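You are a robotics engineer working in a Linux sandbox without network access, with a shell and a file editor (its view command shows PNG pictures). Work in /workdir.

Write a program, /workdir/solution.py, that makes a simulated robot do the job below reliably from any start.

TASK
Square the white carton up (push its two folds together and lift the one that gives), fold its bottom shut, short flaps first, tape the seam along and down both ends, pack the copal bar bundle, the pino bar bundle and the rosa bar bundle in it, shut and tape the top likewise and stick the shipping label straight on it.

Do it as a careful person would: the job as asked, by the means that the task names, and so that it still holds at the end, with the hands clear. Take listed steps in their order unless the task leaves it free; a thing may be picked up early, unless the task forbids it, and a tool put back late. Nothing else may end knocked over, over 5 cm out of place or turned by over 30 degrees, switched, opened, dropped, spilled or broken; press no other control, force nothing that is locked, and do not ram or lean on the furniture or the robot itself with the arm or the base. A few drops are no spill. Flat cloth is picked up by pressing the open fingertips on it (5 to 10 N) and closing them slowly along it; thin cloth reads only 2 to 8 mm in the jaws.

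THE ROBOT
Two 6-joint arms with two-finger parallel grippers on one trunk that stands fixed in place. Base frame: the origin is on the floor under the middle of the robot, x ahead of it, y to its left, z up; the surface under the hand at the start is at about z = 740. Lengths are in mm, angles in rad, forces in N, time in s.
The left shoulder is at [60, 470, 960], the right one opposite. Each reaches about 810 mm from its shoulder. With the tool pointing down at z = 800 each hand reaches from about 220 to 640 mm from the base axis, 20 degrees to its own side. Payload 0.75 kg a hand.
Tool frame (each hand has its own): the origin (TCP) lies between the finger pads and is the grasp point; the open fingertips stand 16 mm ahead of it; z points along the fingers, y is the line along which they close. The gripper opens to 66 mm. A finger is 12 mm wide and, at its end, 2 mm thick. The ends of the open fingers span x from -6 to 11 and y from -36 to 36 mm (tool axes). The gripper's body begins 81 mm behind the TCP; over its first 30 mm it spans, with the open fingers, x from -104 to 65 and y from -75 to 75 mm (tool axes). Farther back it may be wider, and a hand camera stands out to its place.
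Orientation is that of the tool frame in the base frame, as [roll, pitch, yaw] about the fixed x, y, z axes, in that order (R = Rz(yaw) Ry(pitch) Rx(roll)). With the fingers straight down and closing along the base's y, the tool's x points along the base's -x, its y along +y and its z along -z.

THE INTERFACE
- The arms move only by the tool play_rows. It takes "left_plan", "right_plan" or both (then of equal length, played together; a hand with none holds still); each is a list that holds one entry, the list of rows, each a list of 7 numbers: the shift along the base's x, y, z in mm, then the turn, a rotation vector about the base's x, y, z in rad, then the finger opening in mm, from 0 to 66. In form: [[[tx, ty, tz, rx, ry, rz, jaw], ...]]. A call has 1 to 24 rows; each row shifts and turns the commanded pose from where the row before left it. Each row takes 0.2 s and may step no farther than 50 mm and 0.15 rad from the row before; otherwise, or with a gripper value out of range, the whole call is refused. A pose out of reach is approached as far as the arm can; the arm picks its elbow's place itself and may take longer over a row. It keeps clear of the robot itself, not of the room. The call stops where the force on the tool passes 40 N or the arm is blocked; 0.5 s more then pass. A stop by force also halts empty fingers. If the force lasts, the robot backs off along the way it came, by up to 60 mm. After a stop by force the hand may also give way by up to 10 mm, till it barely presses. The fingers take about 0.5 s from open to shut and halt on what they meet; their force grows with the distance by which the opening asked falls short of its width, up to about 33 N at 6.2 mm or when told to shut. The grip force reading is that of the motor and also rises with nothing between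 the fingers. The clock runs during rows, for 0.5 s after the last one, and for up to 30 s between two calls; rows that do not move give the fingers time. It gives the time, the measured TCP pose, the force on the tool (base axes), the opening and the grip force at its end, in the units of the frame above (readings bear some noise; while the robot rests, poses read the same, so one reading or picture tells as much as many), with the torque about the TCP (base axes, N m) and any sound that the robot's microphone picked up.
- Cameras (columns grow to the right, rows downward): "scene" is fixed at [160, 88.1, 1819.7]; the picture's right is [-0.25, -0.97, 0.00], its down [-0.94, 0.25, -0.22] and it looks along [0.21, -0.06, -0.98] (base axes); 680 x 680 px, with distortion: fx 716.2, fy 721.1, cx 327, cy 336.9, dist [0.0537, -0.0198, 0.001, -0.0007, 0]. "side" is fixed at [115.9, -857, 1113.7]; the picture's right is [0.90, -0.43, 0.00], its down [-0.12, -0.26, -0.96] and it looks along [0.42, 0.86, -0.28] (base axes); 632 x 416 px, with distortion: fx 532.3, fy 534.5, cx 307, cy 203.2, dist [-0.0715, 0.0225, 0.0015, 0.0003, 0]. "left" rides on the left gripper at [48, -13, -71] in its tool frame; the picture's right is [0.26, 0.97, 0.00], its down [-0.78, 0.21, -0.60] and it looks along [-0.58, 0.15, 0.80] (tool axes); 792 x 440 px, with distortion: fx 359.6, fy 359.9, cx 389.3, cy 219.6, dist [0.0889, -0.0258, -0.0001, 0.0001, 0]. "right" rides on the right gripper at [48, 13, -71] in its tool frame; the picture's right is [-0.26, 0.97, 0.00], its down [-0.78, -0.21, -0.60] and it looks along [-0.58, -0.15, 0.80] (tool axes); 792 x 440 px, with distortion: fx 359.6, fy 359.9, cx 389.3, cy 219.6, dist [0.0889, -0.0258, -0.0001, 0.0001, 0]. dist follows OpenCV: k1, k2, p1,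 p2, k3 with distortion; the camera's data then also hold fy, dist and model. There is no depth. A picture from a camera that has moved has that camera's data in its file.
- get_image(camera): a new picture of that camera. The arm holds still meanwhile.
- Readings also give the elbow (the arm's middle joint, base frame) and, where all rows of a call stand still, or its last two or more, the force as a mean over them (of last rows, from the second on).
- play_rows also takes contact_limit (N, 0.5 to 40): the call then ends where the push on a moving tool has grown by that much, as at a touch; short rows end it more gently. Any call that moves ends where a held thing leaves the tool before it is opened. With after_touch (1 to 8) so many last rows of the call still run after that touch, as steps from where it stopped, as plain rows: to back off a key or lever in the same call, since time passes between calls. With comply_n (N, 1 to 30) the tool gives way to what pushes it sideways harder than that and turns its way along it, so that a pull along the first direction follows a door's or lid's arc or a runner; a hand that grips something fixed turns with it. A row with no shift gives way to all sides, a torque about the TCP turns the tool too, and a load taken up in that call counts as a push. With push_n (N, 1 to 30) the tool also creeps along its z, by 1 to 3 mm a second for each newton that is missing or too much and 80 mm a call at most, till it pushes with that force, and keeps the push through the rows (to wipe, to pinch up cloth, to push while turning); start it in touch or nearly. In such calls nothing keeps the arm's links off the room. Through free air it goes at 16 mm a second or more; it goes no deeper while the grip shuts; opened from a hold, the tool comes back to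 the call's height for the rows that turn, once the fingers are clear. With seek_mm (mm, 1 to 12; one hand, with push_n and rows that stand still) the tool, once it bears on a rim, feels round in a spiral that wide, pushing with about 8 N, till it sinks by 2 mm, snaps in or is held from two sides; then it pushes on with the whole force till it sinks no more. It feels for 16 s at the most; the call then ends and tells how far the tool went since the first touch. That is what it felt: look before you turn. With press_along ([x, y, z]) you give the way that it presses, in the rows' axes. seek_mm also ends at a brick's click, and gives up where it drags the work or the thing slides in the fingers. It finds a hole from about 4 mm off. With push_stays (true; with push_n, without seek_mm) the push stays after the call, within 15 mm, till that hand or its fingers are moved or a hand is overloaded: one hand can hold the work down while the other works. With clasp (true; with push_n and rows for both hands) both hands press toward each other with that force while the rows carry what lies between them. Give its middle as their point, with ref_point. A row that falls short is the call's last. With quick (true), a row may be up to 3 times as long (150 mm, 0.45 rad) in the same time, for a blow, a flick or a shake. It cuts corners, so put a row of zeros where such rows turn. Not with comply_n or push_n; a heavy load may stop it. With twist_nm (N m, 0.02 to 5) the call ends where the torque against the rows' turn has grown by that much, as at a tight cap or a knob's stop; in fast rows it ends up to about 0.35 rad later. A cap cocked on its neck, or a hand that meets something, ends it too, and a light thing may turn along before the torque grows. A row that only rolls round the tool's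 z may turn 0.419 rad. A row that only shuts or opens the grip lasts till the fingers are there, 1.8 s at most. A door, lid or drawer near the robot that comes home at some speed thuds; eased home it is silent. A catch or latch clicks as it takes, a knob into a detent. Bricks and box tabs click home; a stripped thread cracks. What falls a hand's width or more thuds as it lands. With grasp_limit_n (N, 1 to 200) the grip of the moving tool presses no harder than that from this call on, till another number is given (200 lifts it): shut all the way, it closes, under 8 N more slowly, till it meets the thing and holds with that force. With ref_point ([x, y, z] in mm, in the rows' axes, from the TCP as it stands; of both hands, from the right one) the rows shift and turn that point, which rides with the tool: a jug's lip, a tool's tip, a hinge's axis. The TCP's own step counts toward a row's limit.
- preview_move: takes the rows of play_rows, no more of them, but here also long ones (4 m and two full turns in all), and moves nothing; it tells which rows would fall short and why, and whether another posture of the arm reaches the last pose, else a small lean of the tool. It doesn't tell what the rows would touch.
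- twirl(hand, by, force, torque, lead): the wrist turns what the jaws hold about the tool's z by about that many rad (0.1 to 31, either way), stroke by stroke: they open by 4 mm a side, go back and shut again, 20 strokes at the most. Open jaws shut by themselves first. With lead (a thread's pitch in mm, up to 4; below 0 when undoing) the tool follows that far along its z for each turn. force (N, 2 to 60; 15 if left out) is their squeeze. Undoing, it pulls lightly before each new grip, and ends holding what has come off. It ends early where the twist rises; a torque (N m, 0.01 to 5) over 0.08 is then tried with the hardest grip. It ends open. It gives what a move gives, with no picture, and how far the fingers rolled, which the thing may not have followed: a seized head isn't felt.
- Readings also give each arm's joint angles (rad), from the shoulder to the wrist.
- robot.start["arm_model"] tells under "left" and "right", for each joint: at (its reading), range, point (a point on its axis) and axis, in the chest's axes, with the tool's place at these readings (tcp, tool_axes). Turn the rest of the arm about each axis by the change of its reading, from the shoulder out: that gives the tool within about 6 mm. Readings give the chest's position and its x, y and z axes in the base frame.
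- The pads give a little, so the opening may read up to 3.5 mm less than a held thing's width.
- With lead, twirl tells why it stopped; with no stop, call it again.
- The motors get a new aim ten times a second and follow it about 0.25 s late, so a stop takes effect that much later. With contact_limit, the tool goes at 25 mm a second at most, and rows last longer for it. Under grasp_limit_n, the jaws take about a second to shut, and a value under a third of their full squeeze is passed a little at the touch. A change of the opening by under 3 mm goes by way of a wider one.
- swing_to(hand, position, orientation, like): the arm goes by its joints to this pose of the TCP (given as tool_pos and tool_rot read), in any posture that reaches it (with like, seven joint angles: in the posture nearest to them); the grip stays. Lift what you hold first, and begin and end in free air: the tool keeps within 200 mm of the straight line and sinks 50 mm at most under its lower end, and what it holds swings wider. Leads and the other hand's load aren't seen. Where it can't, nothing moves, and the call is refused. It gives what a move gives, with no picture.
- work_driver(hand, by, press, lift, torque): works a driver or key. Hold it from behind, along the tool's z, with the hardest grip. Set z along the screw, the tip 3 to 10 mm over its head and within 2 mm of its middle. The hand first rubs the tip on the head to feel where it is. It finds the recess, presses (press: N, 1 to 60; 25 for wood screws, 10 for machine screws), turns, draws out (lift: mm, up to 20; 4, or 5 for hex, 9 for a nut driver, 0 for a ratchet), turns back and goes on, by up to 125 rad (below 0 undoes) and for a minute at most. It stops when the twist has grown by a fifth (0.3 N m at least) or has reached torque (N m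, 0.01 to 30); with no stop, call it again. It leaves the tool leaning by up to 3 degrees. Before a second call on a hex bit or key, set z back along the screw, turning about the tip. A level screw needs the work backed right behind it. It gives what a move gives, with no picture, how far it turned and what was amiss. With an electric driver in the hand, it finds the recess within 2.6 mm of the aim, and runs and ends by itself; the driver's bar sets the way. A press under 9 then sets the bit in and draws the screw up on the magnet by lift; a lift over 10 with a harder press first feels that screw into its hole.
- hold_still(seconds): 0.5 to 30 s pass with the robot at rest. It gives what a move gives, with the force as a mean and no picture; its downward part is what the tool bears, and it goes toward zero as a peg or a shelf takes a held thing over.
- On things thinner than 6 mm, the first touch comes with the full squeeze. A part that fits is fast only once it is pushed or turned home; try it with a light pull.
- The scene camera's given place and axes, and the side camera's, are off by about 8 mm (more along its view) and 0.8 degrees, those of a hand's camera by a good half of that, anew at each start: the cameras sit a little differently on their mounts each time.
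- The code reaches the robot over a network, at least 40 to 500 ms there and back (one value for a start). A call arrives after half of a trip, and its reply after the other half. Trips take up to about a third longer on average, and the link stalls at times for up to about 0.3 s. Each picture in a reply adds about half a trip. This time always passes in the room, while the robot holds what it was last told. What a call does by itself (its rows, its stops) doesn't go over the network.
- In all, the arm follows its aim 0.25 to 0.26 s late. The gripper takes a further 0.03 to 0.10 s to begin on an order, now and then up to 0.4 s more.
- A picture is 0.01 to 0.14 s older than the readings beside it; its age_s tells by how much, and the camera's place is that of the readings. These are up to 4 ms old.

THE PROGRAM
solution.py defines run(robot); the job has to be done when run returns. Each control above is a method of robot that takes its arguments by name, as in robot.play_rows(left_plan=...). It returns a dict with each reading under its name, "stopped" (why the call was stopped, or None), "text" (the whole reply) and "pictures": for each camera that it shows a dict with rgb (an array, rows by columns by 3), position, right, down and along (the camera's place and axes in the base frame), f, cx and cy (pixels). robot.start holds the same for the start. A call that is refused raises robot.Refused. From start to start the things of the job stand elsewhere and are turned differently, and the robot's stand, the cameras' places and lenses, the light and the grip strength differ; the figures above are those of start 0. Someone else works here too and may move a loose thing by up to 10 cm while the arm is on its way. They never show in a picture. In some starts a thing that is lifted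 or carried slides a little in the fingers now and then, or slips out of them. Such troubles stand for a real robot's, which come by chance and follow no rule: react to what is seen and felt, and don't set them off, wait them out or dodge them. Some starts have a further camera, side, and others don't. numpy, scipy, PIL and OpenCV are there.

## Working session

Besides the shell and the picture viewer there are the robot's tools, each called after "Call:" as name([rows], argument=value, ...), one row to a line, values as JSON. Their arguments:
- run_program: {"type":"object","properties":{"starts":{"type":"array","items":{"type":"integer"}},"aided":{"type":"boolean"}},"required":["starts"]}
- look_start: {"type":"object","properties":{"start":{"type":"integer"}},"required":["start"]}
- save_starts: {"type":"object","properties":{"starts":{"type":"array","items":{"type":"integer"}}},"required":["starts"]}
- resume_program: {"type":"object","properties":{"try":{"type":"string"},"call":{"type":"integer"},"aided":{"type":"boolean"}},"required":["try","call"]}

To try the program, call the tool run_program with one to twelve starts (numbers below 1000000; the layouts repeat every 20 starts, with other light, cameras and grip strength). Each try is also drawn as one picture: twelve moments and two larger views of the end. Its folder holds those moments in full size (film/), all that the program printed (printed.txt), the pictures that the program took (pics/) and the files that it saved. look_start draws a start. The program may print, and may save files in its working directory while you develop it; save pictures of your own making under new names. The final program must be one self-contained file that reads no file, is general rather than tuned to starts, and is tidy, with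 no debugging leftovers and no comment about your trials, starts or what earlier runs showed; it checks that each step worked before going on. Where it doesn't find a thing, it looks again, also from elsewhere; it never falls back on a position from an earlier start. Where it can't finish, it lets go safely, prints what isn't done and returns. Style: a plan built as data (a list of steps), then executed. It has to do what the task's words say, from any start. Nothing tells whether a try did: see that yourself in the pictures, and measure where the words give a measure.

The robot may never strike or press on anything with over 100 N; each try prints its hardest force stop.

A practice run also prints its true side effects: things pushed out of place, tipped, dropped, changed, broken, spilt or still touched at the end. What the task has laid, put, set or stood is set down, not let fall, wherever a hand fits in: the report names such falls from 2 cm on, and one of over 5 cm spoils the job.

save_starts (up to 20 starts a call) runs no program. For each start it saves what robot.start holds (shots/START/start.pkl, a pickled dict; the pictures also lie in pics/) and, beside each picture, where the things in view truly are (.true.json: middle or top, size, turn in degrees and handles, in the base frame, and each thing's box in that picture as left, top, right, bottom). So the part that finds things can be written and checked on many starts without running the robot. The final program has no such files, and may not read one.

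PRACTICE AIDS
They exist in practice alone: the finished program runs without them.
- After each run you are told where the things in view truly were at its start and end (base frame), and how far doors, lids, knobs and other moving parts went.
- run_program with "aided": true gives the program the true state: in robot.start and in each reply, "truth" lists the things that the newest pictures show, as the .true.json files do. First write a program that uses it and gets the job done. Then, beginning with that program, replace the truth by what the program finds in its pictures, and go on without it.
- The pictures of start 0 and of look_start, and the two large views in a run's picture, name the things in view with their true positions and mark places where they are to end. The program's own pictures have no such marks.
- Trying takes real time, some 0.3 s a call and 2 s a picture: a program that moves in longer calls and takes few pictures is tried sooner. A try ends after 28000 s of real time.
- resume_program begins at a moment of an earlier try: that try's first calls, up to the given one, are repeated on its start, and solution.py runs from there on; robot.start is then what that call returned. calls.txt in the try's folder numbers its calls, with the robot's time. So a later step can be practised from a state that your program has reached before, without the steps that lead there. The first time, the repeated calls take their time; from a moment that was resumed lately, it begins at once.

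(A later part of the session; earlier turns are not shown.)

Call:
run_program(starts=[80,82,86,87,88,89,90,91,92,93,94,95], aided=true)

```text
start 80: the program did not end by itself; ended at 53 s after 32 calls; force stops 0; side effects: none; picture: runs/077_start80/film.png
truly, at the start (base frame, mm): white carton middle [482.0, -105.0, 742.0], turned -108.0 degrees; copal bar bundle middle [363.0, 85.0, 753.0], turned -87.0 degrees; white carton inside top [442.0, -91.0, 808.0], turned -108.0 degrees; pino bar bundle middle [363.0, 147.0, 753.0], turned -90.0 degrees; rosa bar bundle middle [348.0, 311.0, 753.0], turned 173.0 degrees; shipping label middle [501.0, 130.0, 815.0], turned -88.0 degrees; white carton back bottom flap middle [364.0, -203.0, 750.0], turned to 0.0 degrees (shut 90.0, open 0.0); white carton front bottom flap middle [405.0, -79.0, 742.0], turned to 0.0 degrees (shut 90.0, open 0.0); white carton left bottom flap middle [421.0, -42.0, 748.0], turned to 0.0 degrees (shut 90.0, open 0.0); white carton back wall middle [441.0, -228.0, 750.0], turned to 178.0 degrees (shut 90.0, open 0.0); white carton left wall middle [495.0, -67.0, 748.0], turned to 2.0 degrees (shut 90.0, open 0.0); label feeder middle [539.0, 131.0, 777.0], turned -88.0 degrees; white carton back top flap middle [519.0, -254.0, 750.0], turned to 0.0 degrees (shut 90.0, open 0.0); white carton front top flap middle [559.0, -130.0, 742.0], turned to 0.0 degrees (shut 90.0, open 0.0); white carton left top flap middle [568.0, -91.0, 748.0], turned to 0.0 degrees (shut 90.0, open 0.0); red tape gun middle [425.0, -430.0, 769.0], turned 15.0 degrees
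truly, at the end (base frame, mm): white carton middle [482.0, -105.0, 742.0], turned -108.0 degrees; copal bar bundle middle [363.0, 85.0, 753.0], turned -87.0 degrees; white carton inside top [442.0, -91.0, 808.0], turned -108.0 degrees; pino bar bundle middle [363.0, 147.0, 753.0], turned -90.0 degrees; rosa bar bundle middle [348.0, 311.0, 753.0], turned 173.0 degrees; shipping label middle [501.0, 130.0, 815.0], turned -88.0 degrees; red tape gun middle [425.0, -430.0, 769.0], turned 15.0 degrees; clear sliding lid middle [365.0, 718.0, 749.0], turned -90.0 degrees; white carton right wall middle [429.0, -266.0, 744.0], turned to 2.0 degrees (shut 90.0, open 0.0); white carton right bottom flap middle [355.0, -242.0, 744.0], turned to -0.0 degrees (shut 90.0, open 0.0); white carton back wall middle [441.0, -228.0, 750.0], turned to 178.0 degrees (shut 90.0, open 0.0); white carton back bottom flap middle [364.0, -203.0, 750.0], turned to 0.0 degrees (shut 90.0, open 0.0); white carton back top flap middle [519.0, -254.0, 750.0], turned to 0.0 degrees (shut 90.0, open 0.0)
truly, parts that move: white carton back bottom flap turns from 90 (shut) to 0 (open) degrees: 0 at the start, 0 to 0 on the way, 0 at the end; white carton front bottom flap turns from 90 (shut) to 0 (open) degrees: 0 at the start, 0 to 0 on the way, 0 at the end; white carton left bottom flap turns from 90 (shut) to 0 (open) degrees: 0 at the start, 0 to 0 on the way, 0 at the end; white carton back wall turns from 90 (shut) to 0 (open) degrees: 178 at the start, 178 to 178 on the way, 178 at the end; white carton left wall turns from 90 (shut) to 0 (open) degrees: 2 at the start, 2 to 2 on the way, 2 at the end; white carton back top flap turns from 90 (shut) to 0 (open) degrees: 0 at the start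, 0 to 0 on the way, 0 at the end; white carton front top flap turns from 90 (shut) to 0 (open) degrees: 0 at the start, 0 to 0 on the way, 0 at the end; white carton left top flap turns from 90 (shut) to 0 (open) degrees: 0 at the start, 0 to 0 on the way, 0 at the end

start 82: the program ran to its end; ended at 1104 s after 458 calls; force stops 0; side effects: none; picture: runs/077_start82/film.png
truly, at the start (base frame, mm): white carton middle [399.0, -104.0, 742.0], turned -87.0 degrees; copal bar bundle middle [290.0, 90.0, 753.0], turned -89.0 degrees; white carton inside top [357.0, -106.0, 808.0], turned -87.0 degrees; pino bar bundle middle [289.0, 142.0, 753.0], turned -90.0 degrees; rosa bar bundle middle [345.0, 267.0, 753.0], turned 101.0 degrees; shipping label middle [472.0, 112.0, 815.0], turned -87.0 degrees; white carton left bottom flap middle [319.0, -68.0, 748.0], turned to 0.0 degrees (shut 90.0, open 0.0); white carton left wall middle [397.0, -64.0, 748.0], turned to 2.0 degrees (shut 90.0, open 0.0); white carton front bottom flap middle [317.0, -108.0, 742.0], turned to 0.0 degrees (shut 90.0, open 0.0); white carton left top flap middle [474.0, -61.0, 748.0], turned to 0.0 degrees (shut 90.0, open 0.0); white carton front top flap middle [480.0, -101.0, 742.0], turned to 0.0 degrees (shut 90.0, open 0.0); white carton back bottom flap middle [323.0, -238.0, 750.0], turned to 0.0 degrees (shut 90.0, open 0.0); white carton back wall middle [405.0, -234.0, 750.0], turned to 178.0 degrees (shut 90.0, open 0.0); white carton back top flap middle [486.0, -230.0, 750.0], turned to 0.0 degrees (shut 90.0, open 0.0); white carton right bottom flap middle [329.0, -278.0, 744.0], turned to -0.0 degrees (shut 90.0, open 0.0); white carton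 right wall middle [406.0, -274.0, 744.0], turned to 2.0 degrees (shut 90.0, open 0.0)
truly, at the end (base frame, mm): white carton middle [309.0, -224.0, 790.0], turned 132.0 degrees; pino bar bundle middle [389.0, -141.0, 760.0], turned -138.0 degrees; shipping label middle [339.0, -196.0, 840.0], turned -138.0 degrees; red tape gun middle [463.0, -479.0, 769.0], turned -13.0 degrees; white carton left top flap middle [405.0, -233.0, 834.0], turned to 89.9 degrees (shut 90.0, open 0.0); white carton front top flap middle [334.0, -202.0, 838.0], turned to 90.3 degrees (shut 90.0, open 0.0); white carton left wall middle [428.0, -257.0, 790.0], turned to 87.2 degrees (shut 90.0, open 0.0); clear sliding lid middle [315.0, 718.0, 749.0], turned -90.0 degrees; canela bar bundle middle [485.0, 713.0, 757.0], turned 0.0 degrees; white carton back top flap middle [380.0, -153.0, 838.0], turned to 90.2 degrees (shut 90.0, open 0.0); white carton front bottom flap middle [334.0, -202.0, 742.0], turned to 90.0 degrees (shut 90.0, open 0.0); white carton right top flap middle [309.0, -121.0, 833.0], turned to 91.6 degrees (shut 90.0, open 0.0)
truly, parts that move: white carton left bottom flap turns from 90 (shut) to 0 (open) degrees: 0 at the start, -1.1 to 146.9 on the way, 89.6 at the end; white carton left wall turns from 90 (shut) to 0 (open) degrees: 2 at the start, 2 to 135 on the way, 87.2 at the end; white carton front bottom flap turns from 90 (shut) to 0 (open) degrees: 0 at the start, -1.6 to 90.4 on the way, 90 at the end; white carton left top flap turns from 90 (shut) to 0 (open) degrees: 0 at the start, 0 to 147.4 on the way, 89.9 at the end; white carton front top flap turns from 90 (shut) to 0 (open) degrees: 0 at the start, -77.6 to 90.4 on the way, 90.3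 at the end; white carton back bottom flap turns from 90 (shut) to 0 (open) degrees: 0 at the start, -1.7 to 90.4 on the way, 90 at the end; white carton back wall turns from 90 (shut) to 0 (open) degrees: 178 at the start, 45 to 178 on the way, 92.8 at the end; white carton back top flap turns from 90 (shut) to 0 (open) degrees: 0 at the start, -78 to 90.4 on the way, 90.2 at the end

start 86: the program ran to its end; ended at 837 s after 392 calls; force stops 0; side effects: none; picture: runs/077_start86/film.png
truly, at the start (base frame, mm): white carton middle [298.0, -111.0, 742.0], turned -95.0 degrees; copal bar bundle middle [306.0, 66.0, 753.0], turned -93.0 degrees; white carton inside top [256.0, -107.0, 808.0], turned -95.0 degrees; pino bar bundle middle [328.0, 143.0, 753.0], turned -83.0 degrees; rosa bar bundle middle [290.0, 225.0, 753.0], turned -90.0 degrees; shipping label middle [487.0, 179.0, 815.0], turned -78.0 degrees; white carton left wall middle [301.0, -71.0, 748.0], turned to 2.0 degrees (shut 90.0, open 0.0); white carton left top flap middle [378.0, -77.0, 748.0], turned to 0.0 degrees (shut 90.0, open 0.0); white carton front top flap middle [379.0, -118.0, 742.0], turned to 0.0 degrees (shut 90.0, open 0.0); white carton back wall middle [287.0, -240.0, 750.0], turned to 178.0 degrees (shut 90.0, open 0.0); white carton back top flap middle [368.0, -247.0, 750.0], turned to 0.0 degrees (shut 90.0, open 0.0); white carton left bottom flap middle [224.0, -65.0, 748.0], turned to 0.0 degrees (shut 90.0, open 0.0); white carton front bottom flap middle [217.0, -104.0, 742.0], turned to 0.0 degrees (shut 90.0, open 0.0); white carton back bottom flap middle [206.0, -234.0, 750.0], turned to 0.0 degrees (shut 90.0, open 0.0); label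 feeder middle [524.0, 187.0, 777.0], turned -78.0 degrees; leaflet middle [674.0, -169.0, 873.0], turned -92.0 degrees
truly, at the end (base frame, mm): white carton middle [383.0, -98.0, 854.0], turned 139.0 degrees; copal bar bundle middle [305.0, 305.0, 753.0], turned -89.0 degrees; white carton inside top [339.0, -149.0, 896.0], turned 139.0 degrees; pino bar bundle middle [328.0, 145.0, 753.0], turned -82.0 degrees; rosa bar bundle middle [290.0, 225.0, 753.0], turned -90.0 degrees; shipping label middle [487.0, 179.0, 815.0], turned -78.0 degrees; white carton right bottom flap middle [283.0, -100.0, 897.0], turned to 91.5 degrees (shut 90.0, open 0.0); white carton back bottom flap middle [316.0, -173.0, 902.0], turned to 90.2 degrees (shut 90.0, open 0.0); white carton right wall middle [258.0, -78.0, 854.0], turned to 89.0 degrees (shut 90.0, open 0.0); white carton back wall middle [294.0, -198.0, 854.0], turned to 91.0 degrees (shut 90.0, open 0.0); white carton front bottom flap middle [361.0, -123.0, 902.0], turned to 90.3 degrees (shut 90.0, open 0.0); white carton left bottom flap middle [394.0, -196.0, 898.0], turned to 89.9 degrees (shut 90.0, open 0.0); white carton left wall middle [419.0, -218.0, 854.0], turned to 89.0 degrees (shut 90.0, open 0.0); white carton right top flap middle [258.0, -78.0, 777.0], turned to 0.0 degrees (shut 90.0, open 0.0); white carton back top flap middle [294.0, -198.0, 773.0], turned to 0.2 degrees (shut 90.0, open 0.0); red tape gun middle [343.0, -351.0, 767.0], turned 13.0 degrees
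truly, parts that move: white carton left wall turns from 90 (shut) to 0 (open) degrees: 2 at the start, 2 to 135 on the way, 89 at the end; white carton left top flap turns from 90 (shut) to 0 (open) degrees: 0 at the start, 0 to 0 on the way, -0 at the end; white carton front top flap turns from 90 (shut) to 0 (open) degrees: 0 at the start, -0.4 to 1.3 on the way, 1 at the end; white carton back wall turns from 90 (shut) to 0 (open) degrees: 178 at the start, 45 to 178 on the way, 91 at the end; white carton back top flap turns from 90 (shut) to 0 (open) degrees: 0 at the start, -0.5 to 1.7 on the way, 0.2 at the end; white carton left bottom flap turns from 90 (shut) to 0 (open) degrees: 0 at the start, -1 to 146.7 on the way, 89.9 at the end; white carton front bottom flap turns from 90 (shut) to 0 (open) degrees: 0 at the start, 0 to 90.3 on the way, 90.3 at the end; white carton back bottom flap turns from 90 (shut) to 0 (open) degrees: 0 at the start, -0.3 to 90.4 on the way, 90.2 at the end

start 87: the program ran to its end; ended at 1142 s after 500 calls; force stops 0; side effects: none; picture: runs/077_start87/film.png
truly, at the start (base frame, mm): white carton middle [430.0, -221.0, 742.0], turned -87.0 degrees; copal bar bundle middle [352.0, -63.0, 753.0], turned -96.0 degrees; white carton inside top [388.0, -223.0, 808.0], turned -87.0 degrees; pino bar bundle middle [351.0, 29.0, 753.0], turned -112.0 degrees; rosa bar bundle middle [345.0, 203.0, 753.0], turned 83.0 degrees; shipping label middle [536.0, 111.0, 815.0], turned -81.0 degrees; white carton front bottom flap middle [349.0, -226.0, 742.0], turned to 0.0 degrees (shut 90.0, open 0.0); white carton left bottom flap middle [350.0, -185.0, 748.0], turned to 0.0 degrees (shut 90.0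, open 0.0); white carton left wall middle [428.0, -181.0, 748.0], turned to 2.0 degrees (shut 90.0, open 0.0); white carton back bottom flap middle [356.0, -355.0, 750.0], turned to 0.0 degrees (shut 90.0, open 0.0); white carton back wall middle [437.0, -351.0, 750.0], turned to 178.0 degrees (shut 90.0, open 0.0); label feeder middle [574.0, 116.0, 777.0], turned -81.0 degrees; white carton right bottom flap middle [362.0, -395.0, 744.0], turned to -0.0 degrees (shut 90.0, open 0.0); white carton left top flap middle [505.0, -177.0, 748.0], turned to 0.0 degrees (shut 90.0, open 0.0); white carton front top flap middle [511.0, -217.0, 742.0], turned to 0.0 degrees (shut 90.0, open 0.0); white carton right wall middle [439.0, -391.0, 744.0], turned to 2.0 degrees (shut 90.0, open 0.0)
truly, at the end (base frame, mm): white carton middle [278.0, -227.0, 790.0], turned 128.0 degrees; pino bar bundle middle [364.0, -151.0, 760.0], turned -142.0 degrees; shipping label middle [307.0, -201.0, 840.0], turned -143.0 degrees; red tape gun middle [460.0, -529.0, 769.0], turned 2.0 degrees; clear sliding lid middle [365.0, 618.0, 749.0], turned -90.0 degrees; white carton left top flap middle [375.0, -245.0, 834.0], turned to 90.0 degrees (shut 90.0, open 0.0); white carton left wall middle [395.0, -271.0, 790.0], turned to 89.5 degrees (shut 90.0, open 0.0); white carton front top flap middle [304.0, -207.0, 838.0], turned to 90.3 degrees (shut 90.0, open 0.0); canela bar bundle middle [535.0, 613.0, 757.0], turned 0.0 degrees; white carton back top flap middle [357.0, -165.0, 838.0], turned to 90.2 degrees (shut 90.0, open 0.0); white carton front bottom flap middle [304.0, -207.0, 742.0], turned to 90.0 degrees (shut 90.0, open 0.0); white carton right top flap middle [285.0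, -128.0, 833.0], turned to 91.7 degrees (shut 90.0, open 0.0); white carton back wall middle [383.0, -145.0, 790.0], turned to 90.5 degrees (shut 90.0, open 0.0)
truly, parts that move: white carton front bottom flap turns from 90 (shut) to 0 (open) degrees: 0 at the start, -0.3 to 90.4 on the way, 90 at the end; white carton left bottom flap turns from 90 (shut) to 0 (open) degrees: 0 at the start, -0.5 to 146.7 on the way, 89.7 at the end; white carton left wall turns from 90 (shut) to 0 (open) degrees: 2 at the start, 2 to 135 on the way, 89.5 at the end; white carton back bottom flap turns from 90 (shut) to 0 (open) degrees: 0 at the start, -0.7 to 90.4 on the way, 90 at the end; white carton back wall turns from 90 (shut) to 0 (open) degrees: 178 at the start, 45 to 178 on the way, 90.5 at the end; white carton right bottom flap turns from 90 (shut) to 0 (open) degrees: -0 at the start, -1.3 to 152.3 on the way, 89.7 at the end; white carton left top flap turns from 90 (shut) to 0 (open) degrees: 0 at the start, 0 to 146.8 on the way, 90 at the end; white carton front top flap turns from 90 (shut) to 0 (open) degrees: 0 at the start, -75 to 90.4 on the way, 90.3 at the end

start 88: the program ran to its end; ended at 1044 s after 491 calls; force stops 0; side effects: none; picture: runs/077_start88/film.png
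truly, at the start (base frame, mm): white carton middle [410.0, -164.0, 742.0], turned -118.0 degrees; copal bar bundle middle [386.0, 20.0, 753.0], turned -86.0 degrees; white carton inside top [373.0, -145.0, 808.0], turned -118.0 degrees; pino bar bundle middle [423.0, 98.0, 753.0], turned -93.0 degrees; rosa bar bundle middle [419.0, 229.0, 753.0], turned 135.0 degrees; shipping label middle [614.0, 134.0, 815.0], turned -105.0 degrees; white carton left bottom flap middle [360.0, -93.0, 748.0], turned to 0.0 degrees (shut 90.0, open 0.0); white carton front bottom flap middle [338.0, -126.0, 742.0], turned to 0.0 degrees (shut 90.0, open 0.0); white carton back bottom flap middle [278.0, -241.0, 750.0], turned to 0.0 degrees (shut 90.0, open 0.0); white carton left wall middle [429.0, -129.0, 748.0], turned to 2.0 degrees (shut 90.0, open 0.0); white carton back wall middle [350.0, -279.0, 750.0], turned to 178.0 degrees (shut 90.0, open 0.0); white carton right bottom flap middle [263.0, -279.0, 744.0], turned to -0.0 degrees (shut 90.0, open 0.0); white carton left top flap middle [497.0, -165.0, 748.0], turned to 0.0 degrees (shut 90.0, open 0.0); white carton right wall middle [331.0, -315.0, 744.0], turned to 2.0 degrees (shut 90.0, open 0.0); white carton front top flap middle [482.0, -202.0, 742.0], turned to 0.0 degrees (shut 90.0, open 0.0); white carton back top flap middle [422.0, -317.0, 750.0], turned to 0.0 degrees (shut 90.0, open 0.0)
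truly, at the end (base frame, mm): white carton middle [297.0, -196.0, 790.0], turned 131.0 degrees; pino bar bundle middle [382.0, -118.0, 760.0], turned -139.0 degrees; shipping label middle [320.0, -166.0, 840.0], turned -139.0 degrees; red tape gun middle [470.0, -505.0, 769.0], turned 29.0 degrees; clear sliding lid middle [415.0, 668.0, 749.0], turned -90.0 degrees; white carton left top flap middle [395.0, -208.0, 834.0], turned to 90.0 degrees (shut 90.0, open 0.0); white carton left wall middle [417.0, -232.0, 790.0], turned to 89.1 degrees (shut 90.0, open 0.0); white carton front top flap middle [323.0, -174.0, 838.0], turned to 90.3 degrees (shut 90.0, open 0.0); canela bar bundle middle [585.0, 663.0, 757.0], turned 0.0 degrees; white carton back top flap middle [372.0, -129.0, 838.0], turned to 90.1 degrees (shut 90.0, open 0.0)
truly, parts that move: white carton left bottom flap turns from 90 (shut) to 0 (open) degrees: 0 at the start, -0.7 to 146.5 on the way, 89.6 at the end; white carton front bottom flap turns from 90 (shut) to 0 (open) degrees: 0 at the start, 0 to 90.4 on the way, 90 at the end; white carton back bottom flap turns from 90 (shut) to 0 (open) degrees: 0 at the start, -0.4 to 90.5 on the way, 90 at the end; white carton left wall turns from 90 (shut) to 0 (open) degrees: 2 at the start, 2 to 135 on the way, 89.1 at the end; white carton back wall turns from 90 (shut) to 0 (open) degrees: 178 at the start, 45 to 178 on the way, 90.9 at the end; white carton right bottom flap turns from 90 (shut) to 0 (open) degrees: -0 at the start, -1.4 to 152 on the way, 89.7 at the end; white carton left top flap turns from 90 (shut) to 0 (open) degrees: 0 at the start, 0 to 147 on the way, 90 at the end; white carton right wall turns from 90 (shut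) to 0 (open) degrees: 2 at the start, 2 to 135 on the way, 89.1 at the end

start 89: the program ran to its end; ended at 1353 s after 703 calls; force stops 0; side effects: none; picture: runs/077_start89/film.png
truly, at the start (base frame, mm): copal bar bundle middle [370.0, -26.0, 753.0], turned -81.0 degrees; white carton inside top [335.0, -229.0, 808.0], turned -60.0 degrees; pino bar bundle middle [296.0, 41.0, 753.0], turned -91.0 degrees; rosa bar bundle middle [332.0, 183.0, 753.0], turned 60.0 degrees; shipping label middle [537.0, 45.0, 815.0], turned -89.0 degrees; white carton back wall middle [437.0, -319.0, 750.0], turned to 178.0 degrees (shut 90.0, open 0.0); white carton back top flap middle [507.0, -278.0, 750.0], turned to 0.0 degrees (shut 90.0, open 0.0); white carton back bottom flap middle [367.0, -361.0, 750.0], turned to 0.0 degrees (shut 90.0, open 0.0); white carton right wall middle [457.0, -354.0, 744.0], turned to 2.0 degrees (shut 90.0, open 0.0); white carton left top flap middle [417.0, -134.0, 748.0], turned to 0.0 degrees (shut 90.0, open 0.0); white carton right top flap middle [524.0, -315.0, 744.0], turned to -0.0 degrees (shut 90.0, open 0.0); label feeder middle [575.0, 45.0, 777.0], turned -89.0 degrees; white carton left wall middle [351.0, -173.0, 748.0], turned to 2.0 degrees (shut 90.0, open 0.0); white carton front top flap middle [441.0, -166.0, 742.0], turned to 0.0 degrees (shut 90.0, open 0.0); white carton right bottom flap middle [391.0, -393.0, 744.0], turned to -0.0 degrees (shut 90.0, open 0.0); white carton front bottom flap middle [301.0, -249.0, 742.0], turned to 0.0 degrees (shut 90.0, open 0.0)
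truly, at the end (base frame, mm): white carton middle [289.0, -208.0, 790.0], turned 132.0 degrees; pino bar bundle middle [372.0, -129.0, 760.0], turned -138.0 degrees; shipping label middle [313.0, -180.0, 840.0], turned -137.0 degrees; red tape gun middle [387.0, -581.0, 769.0], turned 29.0 degrees; clear sliding lid middle [315.0, 618.0, 749.0], turned -90.0 degrees; white carton left top flap middle [385.0, -218.0, 834.0], turned to 89.9 degrees (shut 90.0, open 0.0); canela bar bundle middle [485.0, 613.0, 757.0], turned 0.0 degrees; white carton left wall middle [408.0, -241.0, 790.0], turned to 87.1 degrees (shut 90.0, open 0.0); white carton front top flap middle [314.0, -186.0, 838.0], turned to 90.0 degrees (shut 90.0, open 0.0); white carton back top flap middle [360.0, -137.0, 838.0], turned to 90.2 degrees (shut 90.0, open 0.0); white carton front bottom flap middle [314.0, -186.0, 742.0], turned to 90.0 degrees (shut 90.0, open 0.0)
truly, parts that move: white carton back wall turns from 90 (shut) to 0 (open) degrees: 178 at the start, 45 to 178 on the way, 92.9 at the end; white carton back top flap turns from 90 (shut) to 0 (open) degrees: 0 at the start, -76.9 to 90.4 on the way, 90.2 at the end; white carton back bottom flap turns from 90 (shut) to 0 (open) degrees: 0 at the start, -0.3 to 90.4 on the way, 90 at the end; white carton right wall turns from 90 (shut) to 0 (open) degrees: 2 at the start, 2 to 135 on the way, 87.1 at the end; white carton left top flap turns from 90 (shut) to 0 (open) degrees: 0 at the start, 0 to 146.6 on the way, 89.9 at the end; white carton right top flap turns from 90 (shut) to 0 (open) degrees: -0 at the start, -0 to 152.1 on the way, 91.6 at the end; white carton left wall turns from 90 (shut) to 0 (open) degrees: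 2 at the start, 2 to 135 on the way, 87.1 at the end; white carton front top flap turns from 90 (shut) to 0 (open) degrees: 0 at the start, -74.5 to 90 on the way, 90 at the end

start 90: the program ran to its end; ended at 1182 s after 538 calls; force stops 0; side effects: none; picture: runs/077_start90/film.png
truly, at the start (base frame, mm): white carton middle [293.0, -84.0, 742.0], turned -73.0 degrees; copal bar bundle middle [321.0, 84.0, 753.0], turned -96.0 degrees; white carton inside top [253.0, -96.0, 808.0], turned -73.0 degrees; pino bar bundle middle [318.0, 175.0, 753.0], turned -91.0 degrees; rosa bar bundle middle [381.0, 284.0, 753.0], turned -94.0 degrees; shipping label middle [500.0, 154.0, 815.0], turned -77.0 degrees; label feeder middle [537.0, 162.0, 777.0], turned -77.0 degrees; white carton left wall middle [281.0, -45.0, 748.0], turned to 2.0 degrees (shut 90.0, open 0.0); white carton left bottom flap middle [207.0, -68.0, 748.0], turned to 0.0 degrees (shut 90.0, open 0.0); white carton left top flap middle [355.0, -23.0, 748.0], turned to 0.0 degrees (shut 90.0, open 0.0); white carton front bottom flap middle [215.0, -107.0, 742.0], turned to 0.0 degrees (shut 90.0, open 0.0); white carton front top flap middle [371.0, -60.0, 742.0], turned to 0.0 degrees (shut 90.0, open 0.0); white carton back wall middle [330.0, -208.0, 750.0], turned to 178.0 degrees (shut 90.0, open 0.0); white carton back bottom flap middle [252.0, -232.0, 750.0], turned to 0.0 degrees (shut 90.0, open 0.0); white carton back top flap middle [408.0, -185.0, 750.0], turned to 0.0 degrees (shut 90.0, open 0.0); white carton right top flap middle [416.0, -224.0, 744.0], turned to -0.0 degrees (shut 90.0, open 0.0)
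truly, at the end (base frame, mm): white carton middle [280.0, -232.0, 790.0], turned 127.0 degrees; pino bar bundle middle [367.0, -158.0, 760.0], turned -143.0 degrees; shipping label middle [306.0, -202.0, 840.0], turned -142.0 degrees; red tape gun middle [397.0, -488.0, 769.0], turned 3.0 degrees; white carton left top flap middle [375.0, -249.0, 834.0], turned to 89.9 degrees (shut 90.0, open 0.0); white carton left wall middle [396.0, -274.0, 790.0], turned to 87.1 degrees (shut 90.0, open 0.0); white carton front top flap middle [307.0, -212.0, 838.0], turned to 90.3 degrees (shut 90.0, open 0.0); white carton back top flap middle [357.0, -166.0, 838.0], turned to 90.2 degrees (shut 90.0, open 0.0); white carton right top flap middle [289.0, -129.0, 833.0], turned to 91.5 degrees (shut 90.0, open 0.0)
truly, parts that move: white carton left wall turns from 90 (shut) to 0 (open) degrees: 2 at the start, 2 to 135 on the way, 87.1 at the end; white carton left bottom flap turns from 90 (shut) to 0 (open) degrees: 0 at the start, -0.3 to 146.8 on the way, 89.6 at the end; white carton left top flap turns from 90 (shut) to 0 (open) degrees: 0 at the start, -0.2 to 146.8 on the way, 89.9 at the end; white carton front bottom flap turns from 90 (shut) to 0 (open) degrees: 0 at the start, 0 to 90.4 on the way, 90 at the end; white carton front top flap turns from 90 (shut) to 0 (open) degrees: 0 at the start, -79.3 to 90.4 on the way, 90.3 at the end; white carton back wall turns from 90 (shut) to 0 (open) degrees: 178 at the start, 45 to 178 on the way, 92.9 at the end; white carton back bottom flap turns from 90 (shut) to 0 (open) degrees: 0 at the start, -0.3 to 90.4 on the way, 90 at the end; white carton back top flap turns from 90 (shut) to 0 (open) degrees: 0 at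 the start, -76.6 to 90.4 on the way, 90.2 at the end

start 91: the program ran to its end; ended at 1038 s after 513 calls; force stops 0; side effects: none; picture: runs/077_start91/film.png
truly, at the start (base frame, mm): white carton middle [455.0, -188.0, 742.0], turned -84.0 degrees; copal bar bundle middle [458.0, 188.0, 753.0], turned 104.0 degrees; white carton inside top [413.0, -192.0, 808.0], turned -84.0 degrees; pino bar bundle middle [346.0, -4.0, 753.0], turned -91.0 degrees; rosa bar bundle middle [353.0, 75.0, 753.0], turned -87.0 degrees; shipping label middle [514.0, 32.0, 815.0], turned -95.0 degrees; white carton back wall middle [469.0, -317.0, 750.0], turned to 178.0 degrees (shut 90.0, open 0.0); white carton left wall middle [451.0, -148.0, 748.0], turned to 2.0 degrees (shut 90.0, open 0.0); white carton front bottom flap middle [374.0, -196.0, 742.0], turned to 0.0 degrees (shut 90.0, open 0.0); white carton back bottom flap middle [388.0, -325.0, 750.0], turned to 0.0 degrees (shut 90.0, open 0.0); white carton left bottom flap middle [374.0, -156.0, 748.0], turned to 0.0 degrees (shut 90.0, open 0.0); white carton front top flap middle [536.0, -179.0, 742.0], turned to 0.0 degrees (shut 90.0, open 0.0); white carton back top flap middle [550.0, -308.0, 750.0], turned to 0.0 degrees (shut 90.0, open 0.0); white carton left top flap middle [528.0, -139.0, 748.0], turned to 0.0 degrees (shut 90.0, open 0.0); white carton right bottom flap middle [396.0, -365.0, 744.0], turned to -0.0 degrees (shut 90.0, open 0.0); white carton right top flap middle [550.0, -348.0, 744.0], turned to -0.0 degrees (shut 90.0, open 0.0)
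truly, at the end (base frame, mm): white carton middle [304.0, -190.0, 790.0], turned 136.0 degrees; pino bar bundle middle [381.0, -105.0, 760.0], turned -134.0 degrees; shipping label middle [327.0, -157.0, 840.0], turned -134.0 degrees; red tape gun middle [418.0, -508.0, 769.0], turned 7.0 degrees; clear sliding lid middle [365.0, 618.0, 749.0], turned -90.0 degrees; canela bar bundle middle [535.0, 613.0, 757.0], turned 0.0 degrees; white carton left top flap middle [400.0, -193.0, 834.0], turned to 89.9 degrees (shut 90.0, open 0.0); white carton front top flap middle [327.0, -167.0, 838.0], turned to 90.3 degrees (shut 90.0, open 0.0); white carton left wall middle [425.0, -215.0, 790.0], turned to 87.1 degrees (shut 90.0, open 0.0); white carton back top flap middle [370.0, -114.0, 838.0], turned to 90.2 degrees (shut 90.0, open 0.0)
truly, parts that move: white carton back wall turns from 90 (shut) to 0 (open) degrees: 178 at the start, 45 to 178 on the way, 92.9 at the end; white carton left wall turns from 90 (shut) to 0 (open) degrees: 2 at the start, 2 to 135 on the way, 87.1 at the end; white carton front bottom flap turns from 90 (shut) to 0 (open) degrees: 0 at the start, -0.5 to 90.4 on the way, 90 at the end; white carton back bottom flap turns from 90 (shut) to 0 (open) degrees: 0 at the start, -1.4 to 90.5 on the way, 90 at the end; white carton left bottom flap turns from 90 (shut) to 0 (open) degrees: 0 at the start, -0.6 to 146.7 on the way, 89.6 at the end; white carton front top flap turns from 90 (shut) to 0 (open) degrees: 0 at the start, -80.1 to 90.4 on the way, 90.3 at the end; white carton back top flap turns from 90 (shut) to 0 (open) degrees: 0 at the start, -79.9 to 90.4 on the way, 90.2 at the end; white carton left top flap turns from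 90 (shut) to 0 (open) degrees: 0 at the start, 0 to 147 on the way, 89.9 at the end

start 92: the program ran to its end; ended at 1095 s after 561 calls; force stops 0; side effects: none; picture: runs/077_start92/film.png
truly, at the start (base frame, mm): white carton middle [446.0, -233.0, 742.0], turned -80.0 degrees; copal bar bundle middle [343.0, -68.0, 753.0], turned -93.0 degrees; white carton inside top [405.0, -241.0, 808.0], turned -80.0 degrees; pino bar bundle middle [360.0, 3.0, 753.0], turned -99.0 degrees; rosa bar bundle middle [330.0, 161.0, 753.0], turned 55.0 degrees; shipping label middle [516.0, -31.0, 815.0], turned -79.0 degrees; label feeder middle [553.0, -24.0, 777.0], turned -79.0 degrees; white carton front bottom flap middle [366.0, -248.0, 742.0], turned to 0.0 degrees (shut 90.0, open 0.0); white carton left bottom flap middle [363.0, -207.0, 748.0], turned to 0.0 degrees (shut 90.0, open 0.0); white carton back bottom flap middle [389.0, -375.0, 750.0], turned to 0.0 degrees (shut 90.0, open 0.0); white carton left wall middle [439.0, -194.0, 748.0], turned to 2.0 degrees (shut 90.0, open 0.0); white carton back wall middle [469.0, -361.0, 750.0], turned to 178.0 degrees (shut 90.0, open 0.0); white carton right bottom flap middle [400.0, -414.0, 744.0], turned to -0.0 degrees (shut 90.0, open 0.0); white carton right wall middle [476.0, -401.0, 744.0], turned to 2.0 degrees (shut 90.0, open 0.0); white carton left top flap middle [515.0, -180.0, 748.0], turned to 0.0 degrees (shut 90.0, open 0.0); white carton front top flap middle [526.0, -219.0, 742.0], turned to 0.0 degrees (shut 90.0, open 0.0)
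truly, at the end (base frame, mm): white carton middle [310.0, -243.0, 790.0], turned 122.0 degrees; shipping label middle [343.0, -216.0, 840.0], turned -146.0 degrees; clear sliding lid middle [365.0, 568.0, 749.0], turned -90.0 degrees; white carton left top flap middle [403.0, -269.0, 834.0], turned to 89.9 degrees (shut 90.0, open 0.0); white carton left wall middle [422.0, -296.0, 790.0], turned to 87.1 degrees (shut 90.0, open 0.0); white carton front top flap middle [338.0, -225.0, 838.0], turned to 90.3 degrees (shut 90.0, open 0.0); red tape gun middle [473.0, -642.0, 769.0], turned 5.0 degrees; canela bar bundle middle [535.0, 563.0, 757.0], turned 0.0 degrees; white carton back top flap middle [392.0, -185.0, 838.0], turned to 90.2 degrees (shut 90.0, open 0.0); white carton right top flap middle [328.0, -142.0, 833.0], turned to 91.2 degrees (shut 90.0, open 0.0); white carton back wall middle [420.0, -167.0, 790.0], turned to 92.9 degrees (shut 90.0, open 0.0)
truly, parts that move: white carton front bottom flap turns from 90 (shut) to 0 (open) degrees: 0 at the start, -1.6 to 90.4 on the way, 90 at the end; white carton left bottom flap turns from 90 (shut) to 0 (open) degrees: 0 at the start, -1.3 to 145.9 on the way, 89.7 at the end; white carton back bottom flap turns from 90 (shut) to 0 (open) degrees: 0 at the start, -0.5 to 90.4 on the way, 90 at the end; white carton left wall turns from 90 (shut) to 0 (open) degrees: 2 at the start, 2 to 135 on the way, 87.1 at the end; white carton back wall turns from 90 (shut) to 0 (open) degrees: 178 at the start, 45 to 178 on the way, 92.9 at the end; white carton right bottom flap turns from 90 (shut) to 0 (open) degrees: -0 at the start, -1.2 to 151.9 on the way, 89.6 at the end; white carton right wall turns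 from 90 (shut) to 0 (open) degrees: 2 at the start, 2 to 135 on the way, 87.1 at the end; white carton left top flap turns from 90 (shut) to 0 (open) degrees: 0 at the start, 0 to 147.1 on the way, 89.9 at the end

start 93: the program ran to its end; ended at 1146 s after 537 calls; force stops 0; side effects: none; picture: runs/077_start93/film.png
truly, at the start (base frame, mm): white carton middle [449.0, -223.0, 742.0], turned -85.0 degrees; copal bar bundle middle [340.0, -18.0, 753.0], turned -82.0 degrees; white carton inside top [407.0, -227.0, 808.0], turned -85.0 degrees; pino bar bundle middle [363.0, 47.0, 753.0], turned -90.0 degrees; rosa bar bundle middle [366.0, 208.0, 753.0], turned -165.0 degrees; shipping label middle [510.0, 9.0, 815.0], turned -88.0 degrees; white carton front bottom flap middle [368.0, -231.0, 742.0], turned to 0.0 degrees (shut 90.0, open 0.0); white carton back wall middle [461.0, -353.0, 750.0], turned to 178.0 degrees (shut 90.0, open 0.0); white carton left wall middle [445.0, -183.0, 748.0], turned to 2.0 degrees (shut 90.0, open 0.0); white carton left bottom flap middle [368.0, -191.0, 748.0], turned to 0.0 degrees (shut 90.0, open 0.0); white carton back bottom flap middle [380.0, -360.0, 750.0], turned to 0.0 degrees (shut 90.0, open 0.0); white carton front top flap middle [530.0, -216.0, 742.0], turned to 0.0 degrees (shut 90.0, open 0.0); white carton left top flap middle [522.0, -176.0, 748.0], turned to 0.0 degrees (shut 90.0, open 0.0); white carton right wall middle [465.0, -393.0, 744.0], turned to 2.0 degrees (shut 90.0, open 0.0); white carton back top flap middle [542.0, -345.0, 750.0], turned to 0.0 degrees (shut 90.0, open 0.0); white carton right bottom flap middle [388.0, -400.0, 744.0], turned to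 -0.0 degrees (shut 90.0, open 0.0)
truly, at the end (base frame, mm): white carton middle [304.0, -211.0, 790.0], turned 133.0 degrees; pino bar bundle middle [386.0, -131.0, 760.0], turned -137.0 degrees; shipping label middle [332.0, -185.0, 840.0], turned -136.0 degrees; clear sliding lid middle [365.0, 618.0, 749.0], turned -90.0 degrees; white carton left top flap middle [403.0, -219.0, 834.0], turned to 89.9 degrees (shut 90.0, open 0.0); red tape gun middle [520.0, -565.0, 769.0], turned 13.0 degrees; white carton front top flap middle [328.0, -189.0, 838.0], turned to 90.3 degrees (shut 90.0, open 0.0); canela bar bundle middle [535.0, 613.0, 757.0], turned 0.0 degrees; white carton left wall middle [426.0, -243.0, 790.0], turned to 90.0 degrees (shut 90.0, open 0.0); white carton back top flap middle [377.0, -143.0, 838.0], turned to 90.2 degrees (shut 90.0, open 0.0); white carton front bottom flap middle [328.0, -189.0, 742.0], turned to 90.0 degrees (shut 90.0, open 0.0)
truly, parts that move: white carton front bottom flap turns from 90 (shut) to 0 (open) degrees: 0 at the start, 0 to 90.4 on the way, 90 at the end; white carton back wall turns from 90 (shut) to 0 (open) degrees: 178 at the start, 45 to 178 on the way, 90 at the end; white carton left wall turns from 90 (shut) to 0 (open) degrees: 2 at the start, 2 to 135 on the way, 90 at the end; white carton left bottom flap turns from 90 (shut) to 0 (open) degrees: 0 at the start, -0.6 to 146.4 on the way, 89.6 at the end; white carton back bottom flap turns from 90 (shut) to 0 (open) degrees: 0 at the start, -2.2 to 90.4 on the way, 90 at the end; white carton front top flap turns from 90 (shut) to 0 (open) degrees: 0 at the start, -74.7 to 90.4 on the way, 90.3 at the end; white carton left top flap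 turns from 90 (shut) to 0 (open) degrees: 0 at the start, 0 to 146.8 on the way, 89.9 at the end; white carton right wall turns from 90 (shut) to 0 (open) degrees: 2 at the start, 2 to 135 on the way, 90 at the end

start 94: the program ran to its end; ended at 1104 s after 612 calls; force stops 0; side effects: none; picture: runs/077_start94/film.png
truly, at the start (base frame, mm): white carton middle [423.0, -187.0, 742.0], turned -127.0 degrees; copal bar bundle middle [304.0, -9.0, 753.0], turned -86.0 degrees; white carton inside top [389.0, -162.0, 808.0], turned -127.0 degrees; pino bar bundle middle [387.0, 62.0, 753.0], turned -93.0 degrees; rosa bar bundle middle [384.0, 184.0, 753.0], turned 39.0 degrees; shipping label middle [532.0, 54.0, 815.0], turned -94.0 degrees; white carton front bottom flap middle [357.0, -139.0, 742.0], turned to 0.0 degrees (shut 90.0, open 0.0); white carton left bottom flap middle [384.0, -109.0, 748.0], turned to 0.0 degrees (shut 90.0, open 0.0); white carton back bottom flap middle [280.0, -243.0, 750.0], turned to 0.0 degrees (shut 90.0, open 0.0); white carton left wall middle [447.0, -155.0, 748.0], turned to 2.0 degrees (shut 90.0, open 0.0); white carton back wall middle [345.0, -292.0, 750.0], turned to 178.0 degrees (shut 90.0, open 0.0); white carton right bottom flap middle [259.0, -278.0, 744.0], turned to -0.0 degrees (shut 90.0, open 0.0); white carton right wall middle [321.0, -324.0, 744.0], turned to 2.0 degrees (shut 90.0, open 0.0); label feeder middle [570.0, 51.0, 777.0], turned -94.0 degrees; white carton left top flap middle [509.0, -201.0, 748.0], turned to 0.0 degrees (shut 90.0, open 0.0); white carton front top flap middle [488.0, -236.0, 742.0], turned to 0.0 degrees (shut 90.0, open 0.0)
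truly, at the end (base frame, mm): white carton middle [294.0, -189.0, 790.0], turned 131.0 degrees; pino bar bundle middle [376.0, -109.0, 760.0], turned -139.0 degrees; shipping label middle [320.0, -165.0, 840.0], turned -139.0 degrees; red tape gun middle [400.0, -509.0, 769.0], turned 15.0 degrees; clear sliding lid middle [315.0, 618.0, 749.0], turned -90.0 degrees; canela bar bundle middle [485.0, 613.0, 757.0], turned 0.0 degrees; white carton left top flap middle [390.0, -199.0, 834.0], turned to 90.0 degrees (shut 90.0, open 0.0); white carton left wall middle [413.0, -223.0, 790.0], turned to 87.3 degrees (shut 90.0, open 0.0); white carton front top flap middle [319.0, -168.0, 838.0], turned to 90.4 degrees (shut 90.0, open 0.0); white carton back top flap middle [365.0, -119.0, 838.0], turned to 89.9 degrees (shut 90.0, open 0.0)
truly, parts that move: white carton front bottom flap turns from 90 (shut) to 0 (open) degrees: 0 at the start, 0 to 90.4 on the way, 90 at the end; white carton left bottom flap turns from 90 (shut) to 0 (open) degrees: 0 at the start, -0.4 to 146.7 on the way, 89.6 at the end; white carton back bottom flap turns from 90 (shut) to 0 (open) degrees: 0 at the start, -0.2 to 90.5 on the way, 90 at the end; white carton left wall turns from 90 (shut) to 0 (open) degrees: 2 at the start, 2 to 135 on the way, 87.3 at the end; white carton back wall turns from 90 (shut) to 0 (open) degrees: 178 at the start, 45 to 178 on the way, 92.7 at the end; white carton right bottom flap turns from 90 (shut) to 0 (open) degrees: -0 at the start, -1.4 to 151.9 on the way, 89.7 at the end; white carton right wall turns from 90 (shut) to 0 (open) degrees: 2 at the start, 2 to 135 on the way, 87.3 at the end; white carton left top flap turns from 90 (shut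) to 0 (open) degrees: 0 at the start, 0 to 146.7 on the way, 90 at the end

start 95: the program ran to its end; ended at 1177 s after 612 calls; force stops 0; side effects: none; picture: runs/077_start95/film.png
truly, at the start (base frame, mm): copal bar bundle middle [371.0, 21.0, 753.0], turned -90.0 degrees; white carton inside top [280.0, -138.0, 808.0], turned -102.0 degrees; pino bar bundle middle [362.0, 102.0, 753.0], turned -85.0 degrees; rosa bar bundle middle [344.0, 240.0, 753.0], turned 149.0 degrees; shipping label middle [531.0, 178.0, 815.0], turned -116.0 degrees; label feeder middle [565.0, 162.0, 777.0], turned -116.0 degrees; white carton left bottom flap middle [254.0, -92.0, 748.0], turned to 0.0 degrees (shut 90.0, open 0.0); white carton left wall middle [330.0, -108.0, 748.0], turned to 2.0 degrees (shut 90.0, open 0.0); white carton front bottom flap middle [242.0, -130.0, 742.0], turned to 0.0 degrees (shut 90.0, open 0.0); white carton left top flap middle [405.0, -124.0, 748.0], turned to 0.0 degrees (shut 90.0, open 0.0); white carton front top flap middle [401.0, -164.0, 742.0], turned to 0.0 degrees (shut 90.0, open 0.0); white carton back bottom flap middle [215.0, -258.0, 750.0], turned to 0.0 degrees (shut 90.0, open 0.0); white carton back wall middle [295.0, -274.0, 750.0], turned to 178.0 degrees (shut 90.0, open 0.0); white carton back top flap middle [374.0, -291.0, 750.0], turned to 0.0 degrees (shut 90.0, open 0.0); white carton right bottom flap middle [211.0, -298.0, 744.0], turned to -0.0 degrees (shut 90.0, open 0.0); white carton right wall middle [286.0, -314.0, 744.0], turned to 2.0 degrees (shut 90.0, open 0.0)
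truly, at the end (base frame, mm): white carton middle [308.0, -195.0, 790.0], turned 130.0 degrees; shipping label middle [337.0, -170.0, 840.0], turned -141.0 degrees; clear sliding lid middle [365.0, 668.0, 749.0], turned -90.0 degrees; red tape gun middle [508.0, -515.0, 769.0], turned 12.0 degrees; white carton left top flap middle [404.0, -208.0, 834.0], turned to 90.0 degrees (shut 90.0, open 0.0); white carton front top flap middle [334.0, -174.0, 838.0], turned to 90.3 degrees (shut 90.0, open 0.0); white carton left wall middle [426.0, -232.0, 790.0], turned to 87.1 degrees (shut 90.0, open 0.0); canela bar bundle middle [535.0, 663.0, 757.0], turned 0.0 degrees; white carton back top flap middle [381.0, -126.0, 838.0], turned to 90.3 degrees (shut 90.0, open 0.0)
truly, parts that move: white carton left bottom flap turns from 90 (shut) to 0 (open) degrees: 0 at the start, -0.7 to 147.4 on the way, 89.7 at the end; white carton left wall turns from 90 (shut) to 0 (open) degrees: 2 at the start, 2 to 135 on the way, 87.1 at the end; white carton front bottom flap turns from 90 (shut) to 0 (open) degrees: 0 at the start, -1.2 to 90.4 on the way, 90 at the end; white carton left top flap turns from 90 (shut) to 0 (open) degrees: 0 at the start, 0 to 146.7 on the way, 90 at the end; white carton front top flap turns from 90 (shut) to 0 (open) degrees: 0 at the start, -78 to 90.4 on the way, 90.3 at the end; white carton back bottom flap turns from 90 (shut) to 0 (open) degrees: 0 at the start, 0 to 90.4 on the way, 90 at the end; white carton back wall turns from 90 (shut) to 0 (open) degrees: 178 at the start, 45 to 178 on the way, 92.9 at the end; white carton back top flap turns from 90 (shut) to 0 (open) degrees: 0 at the start, -78.2 to 90.4 on the way, 90.3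 at the end
```

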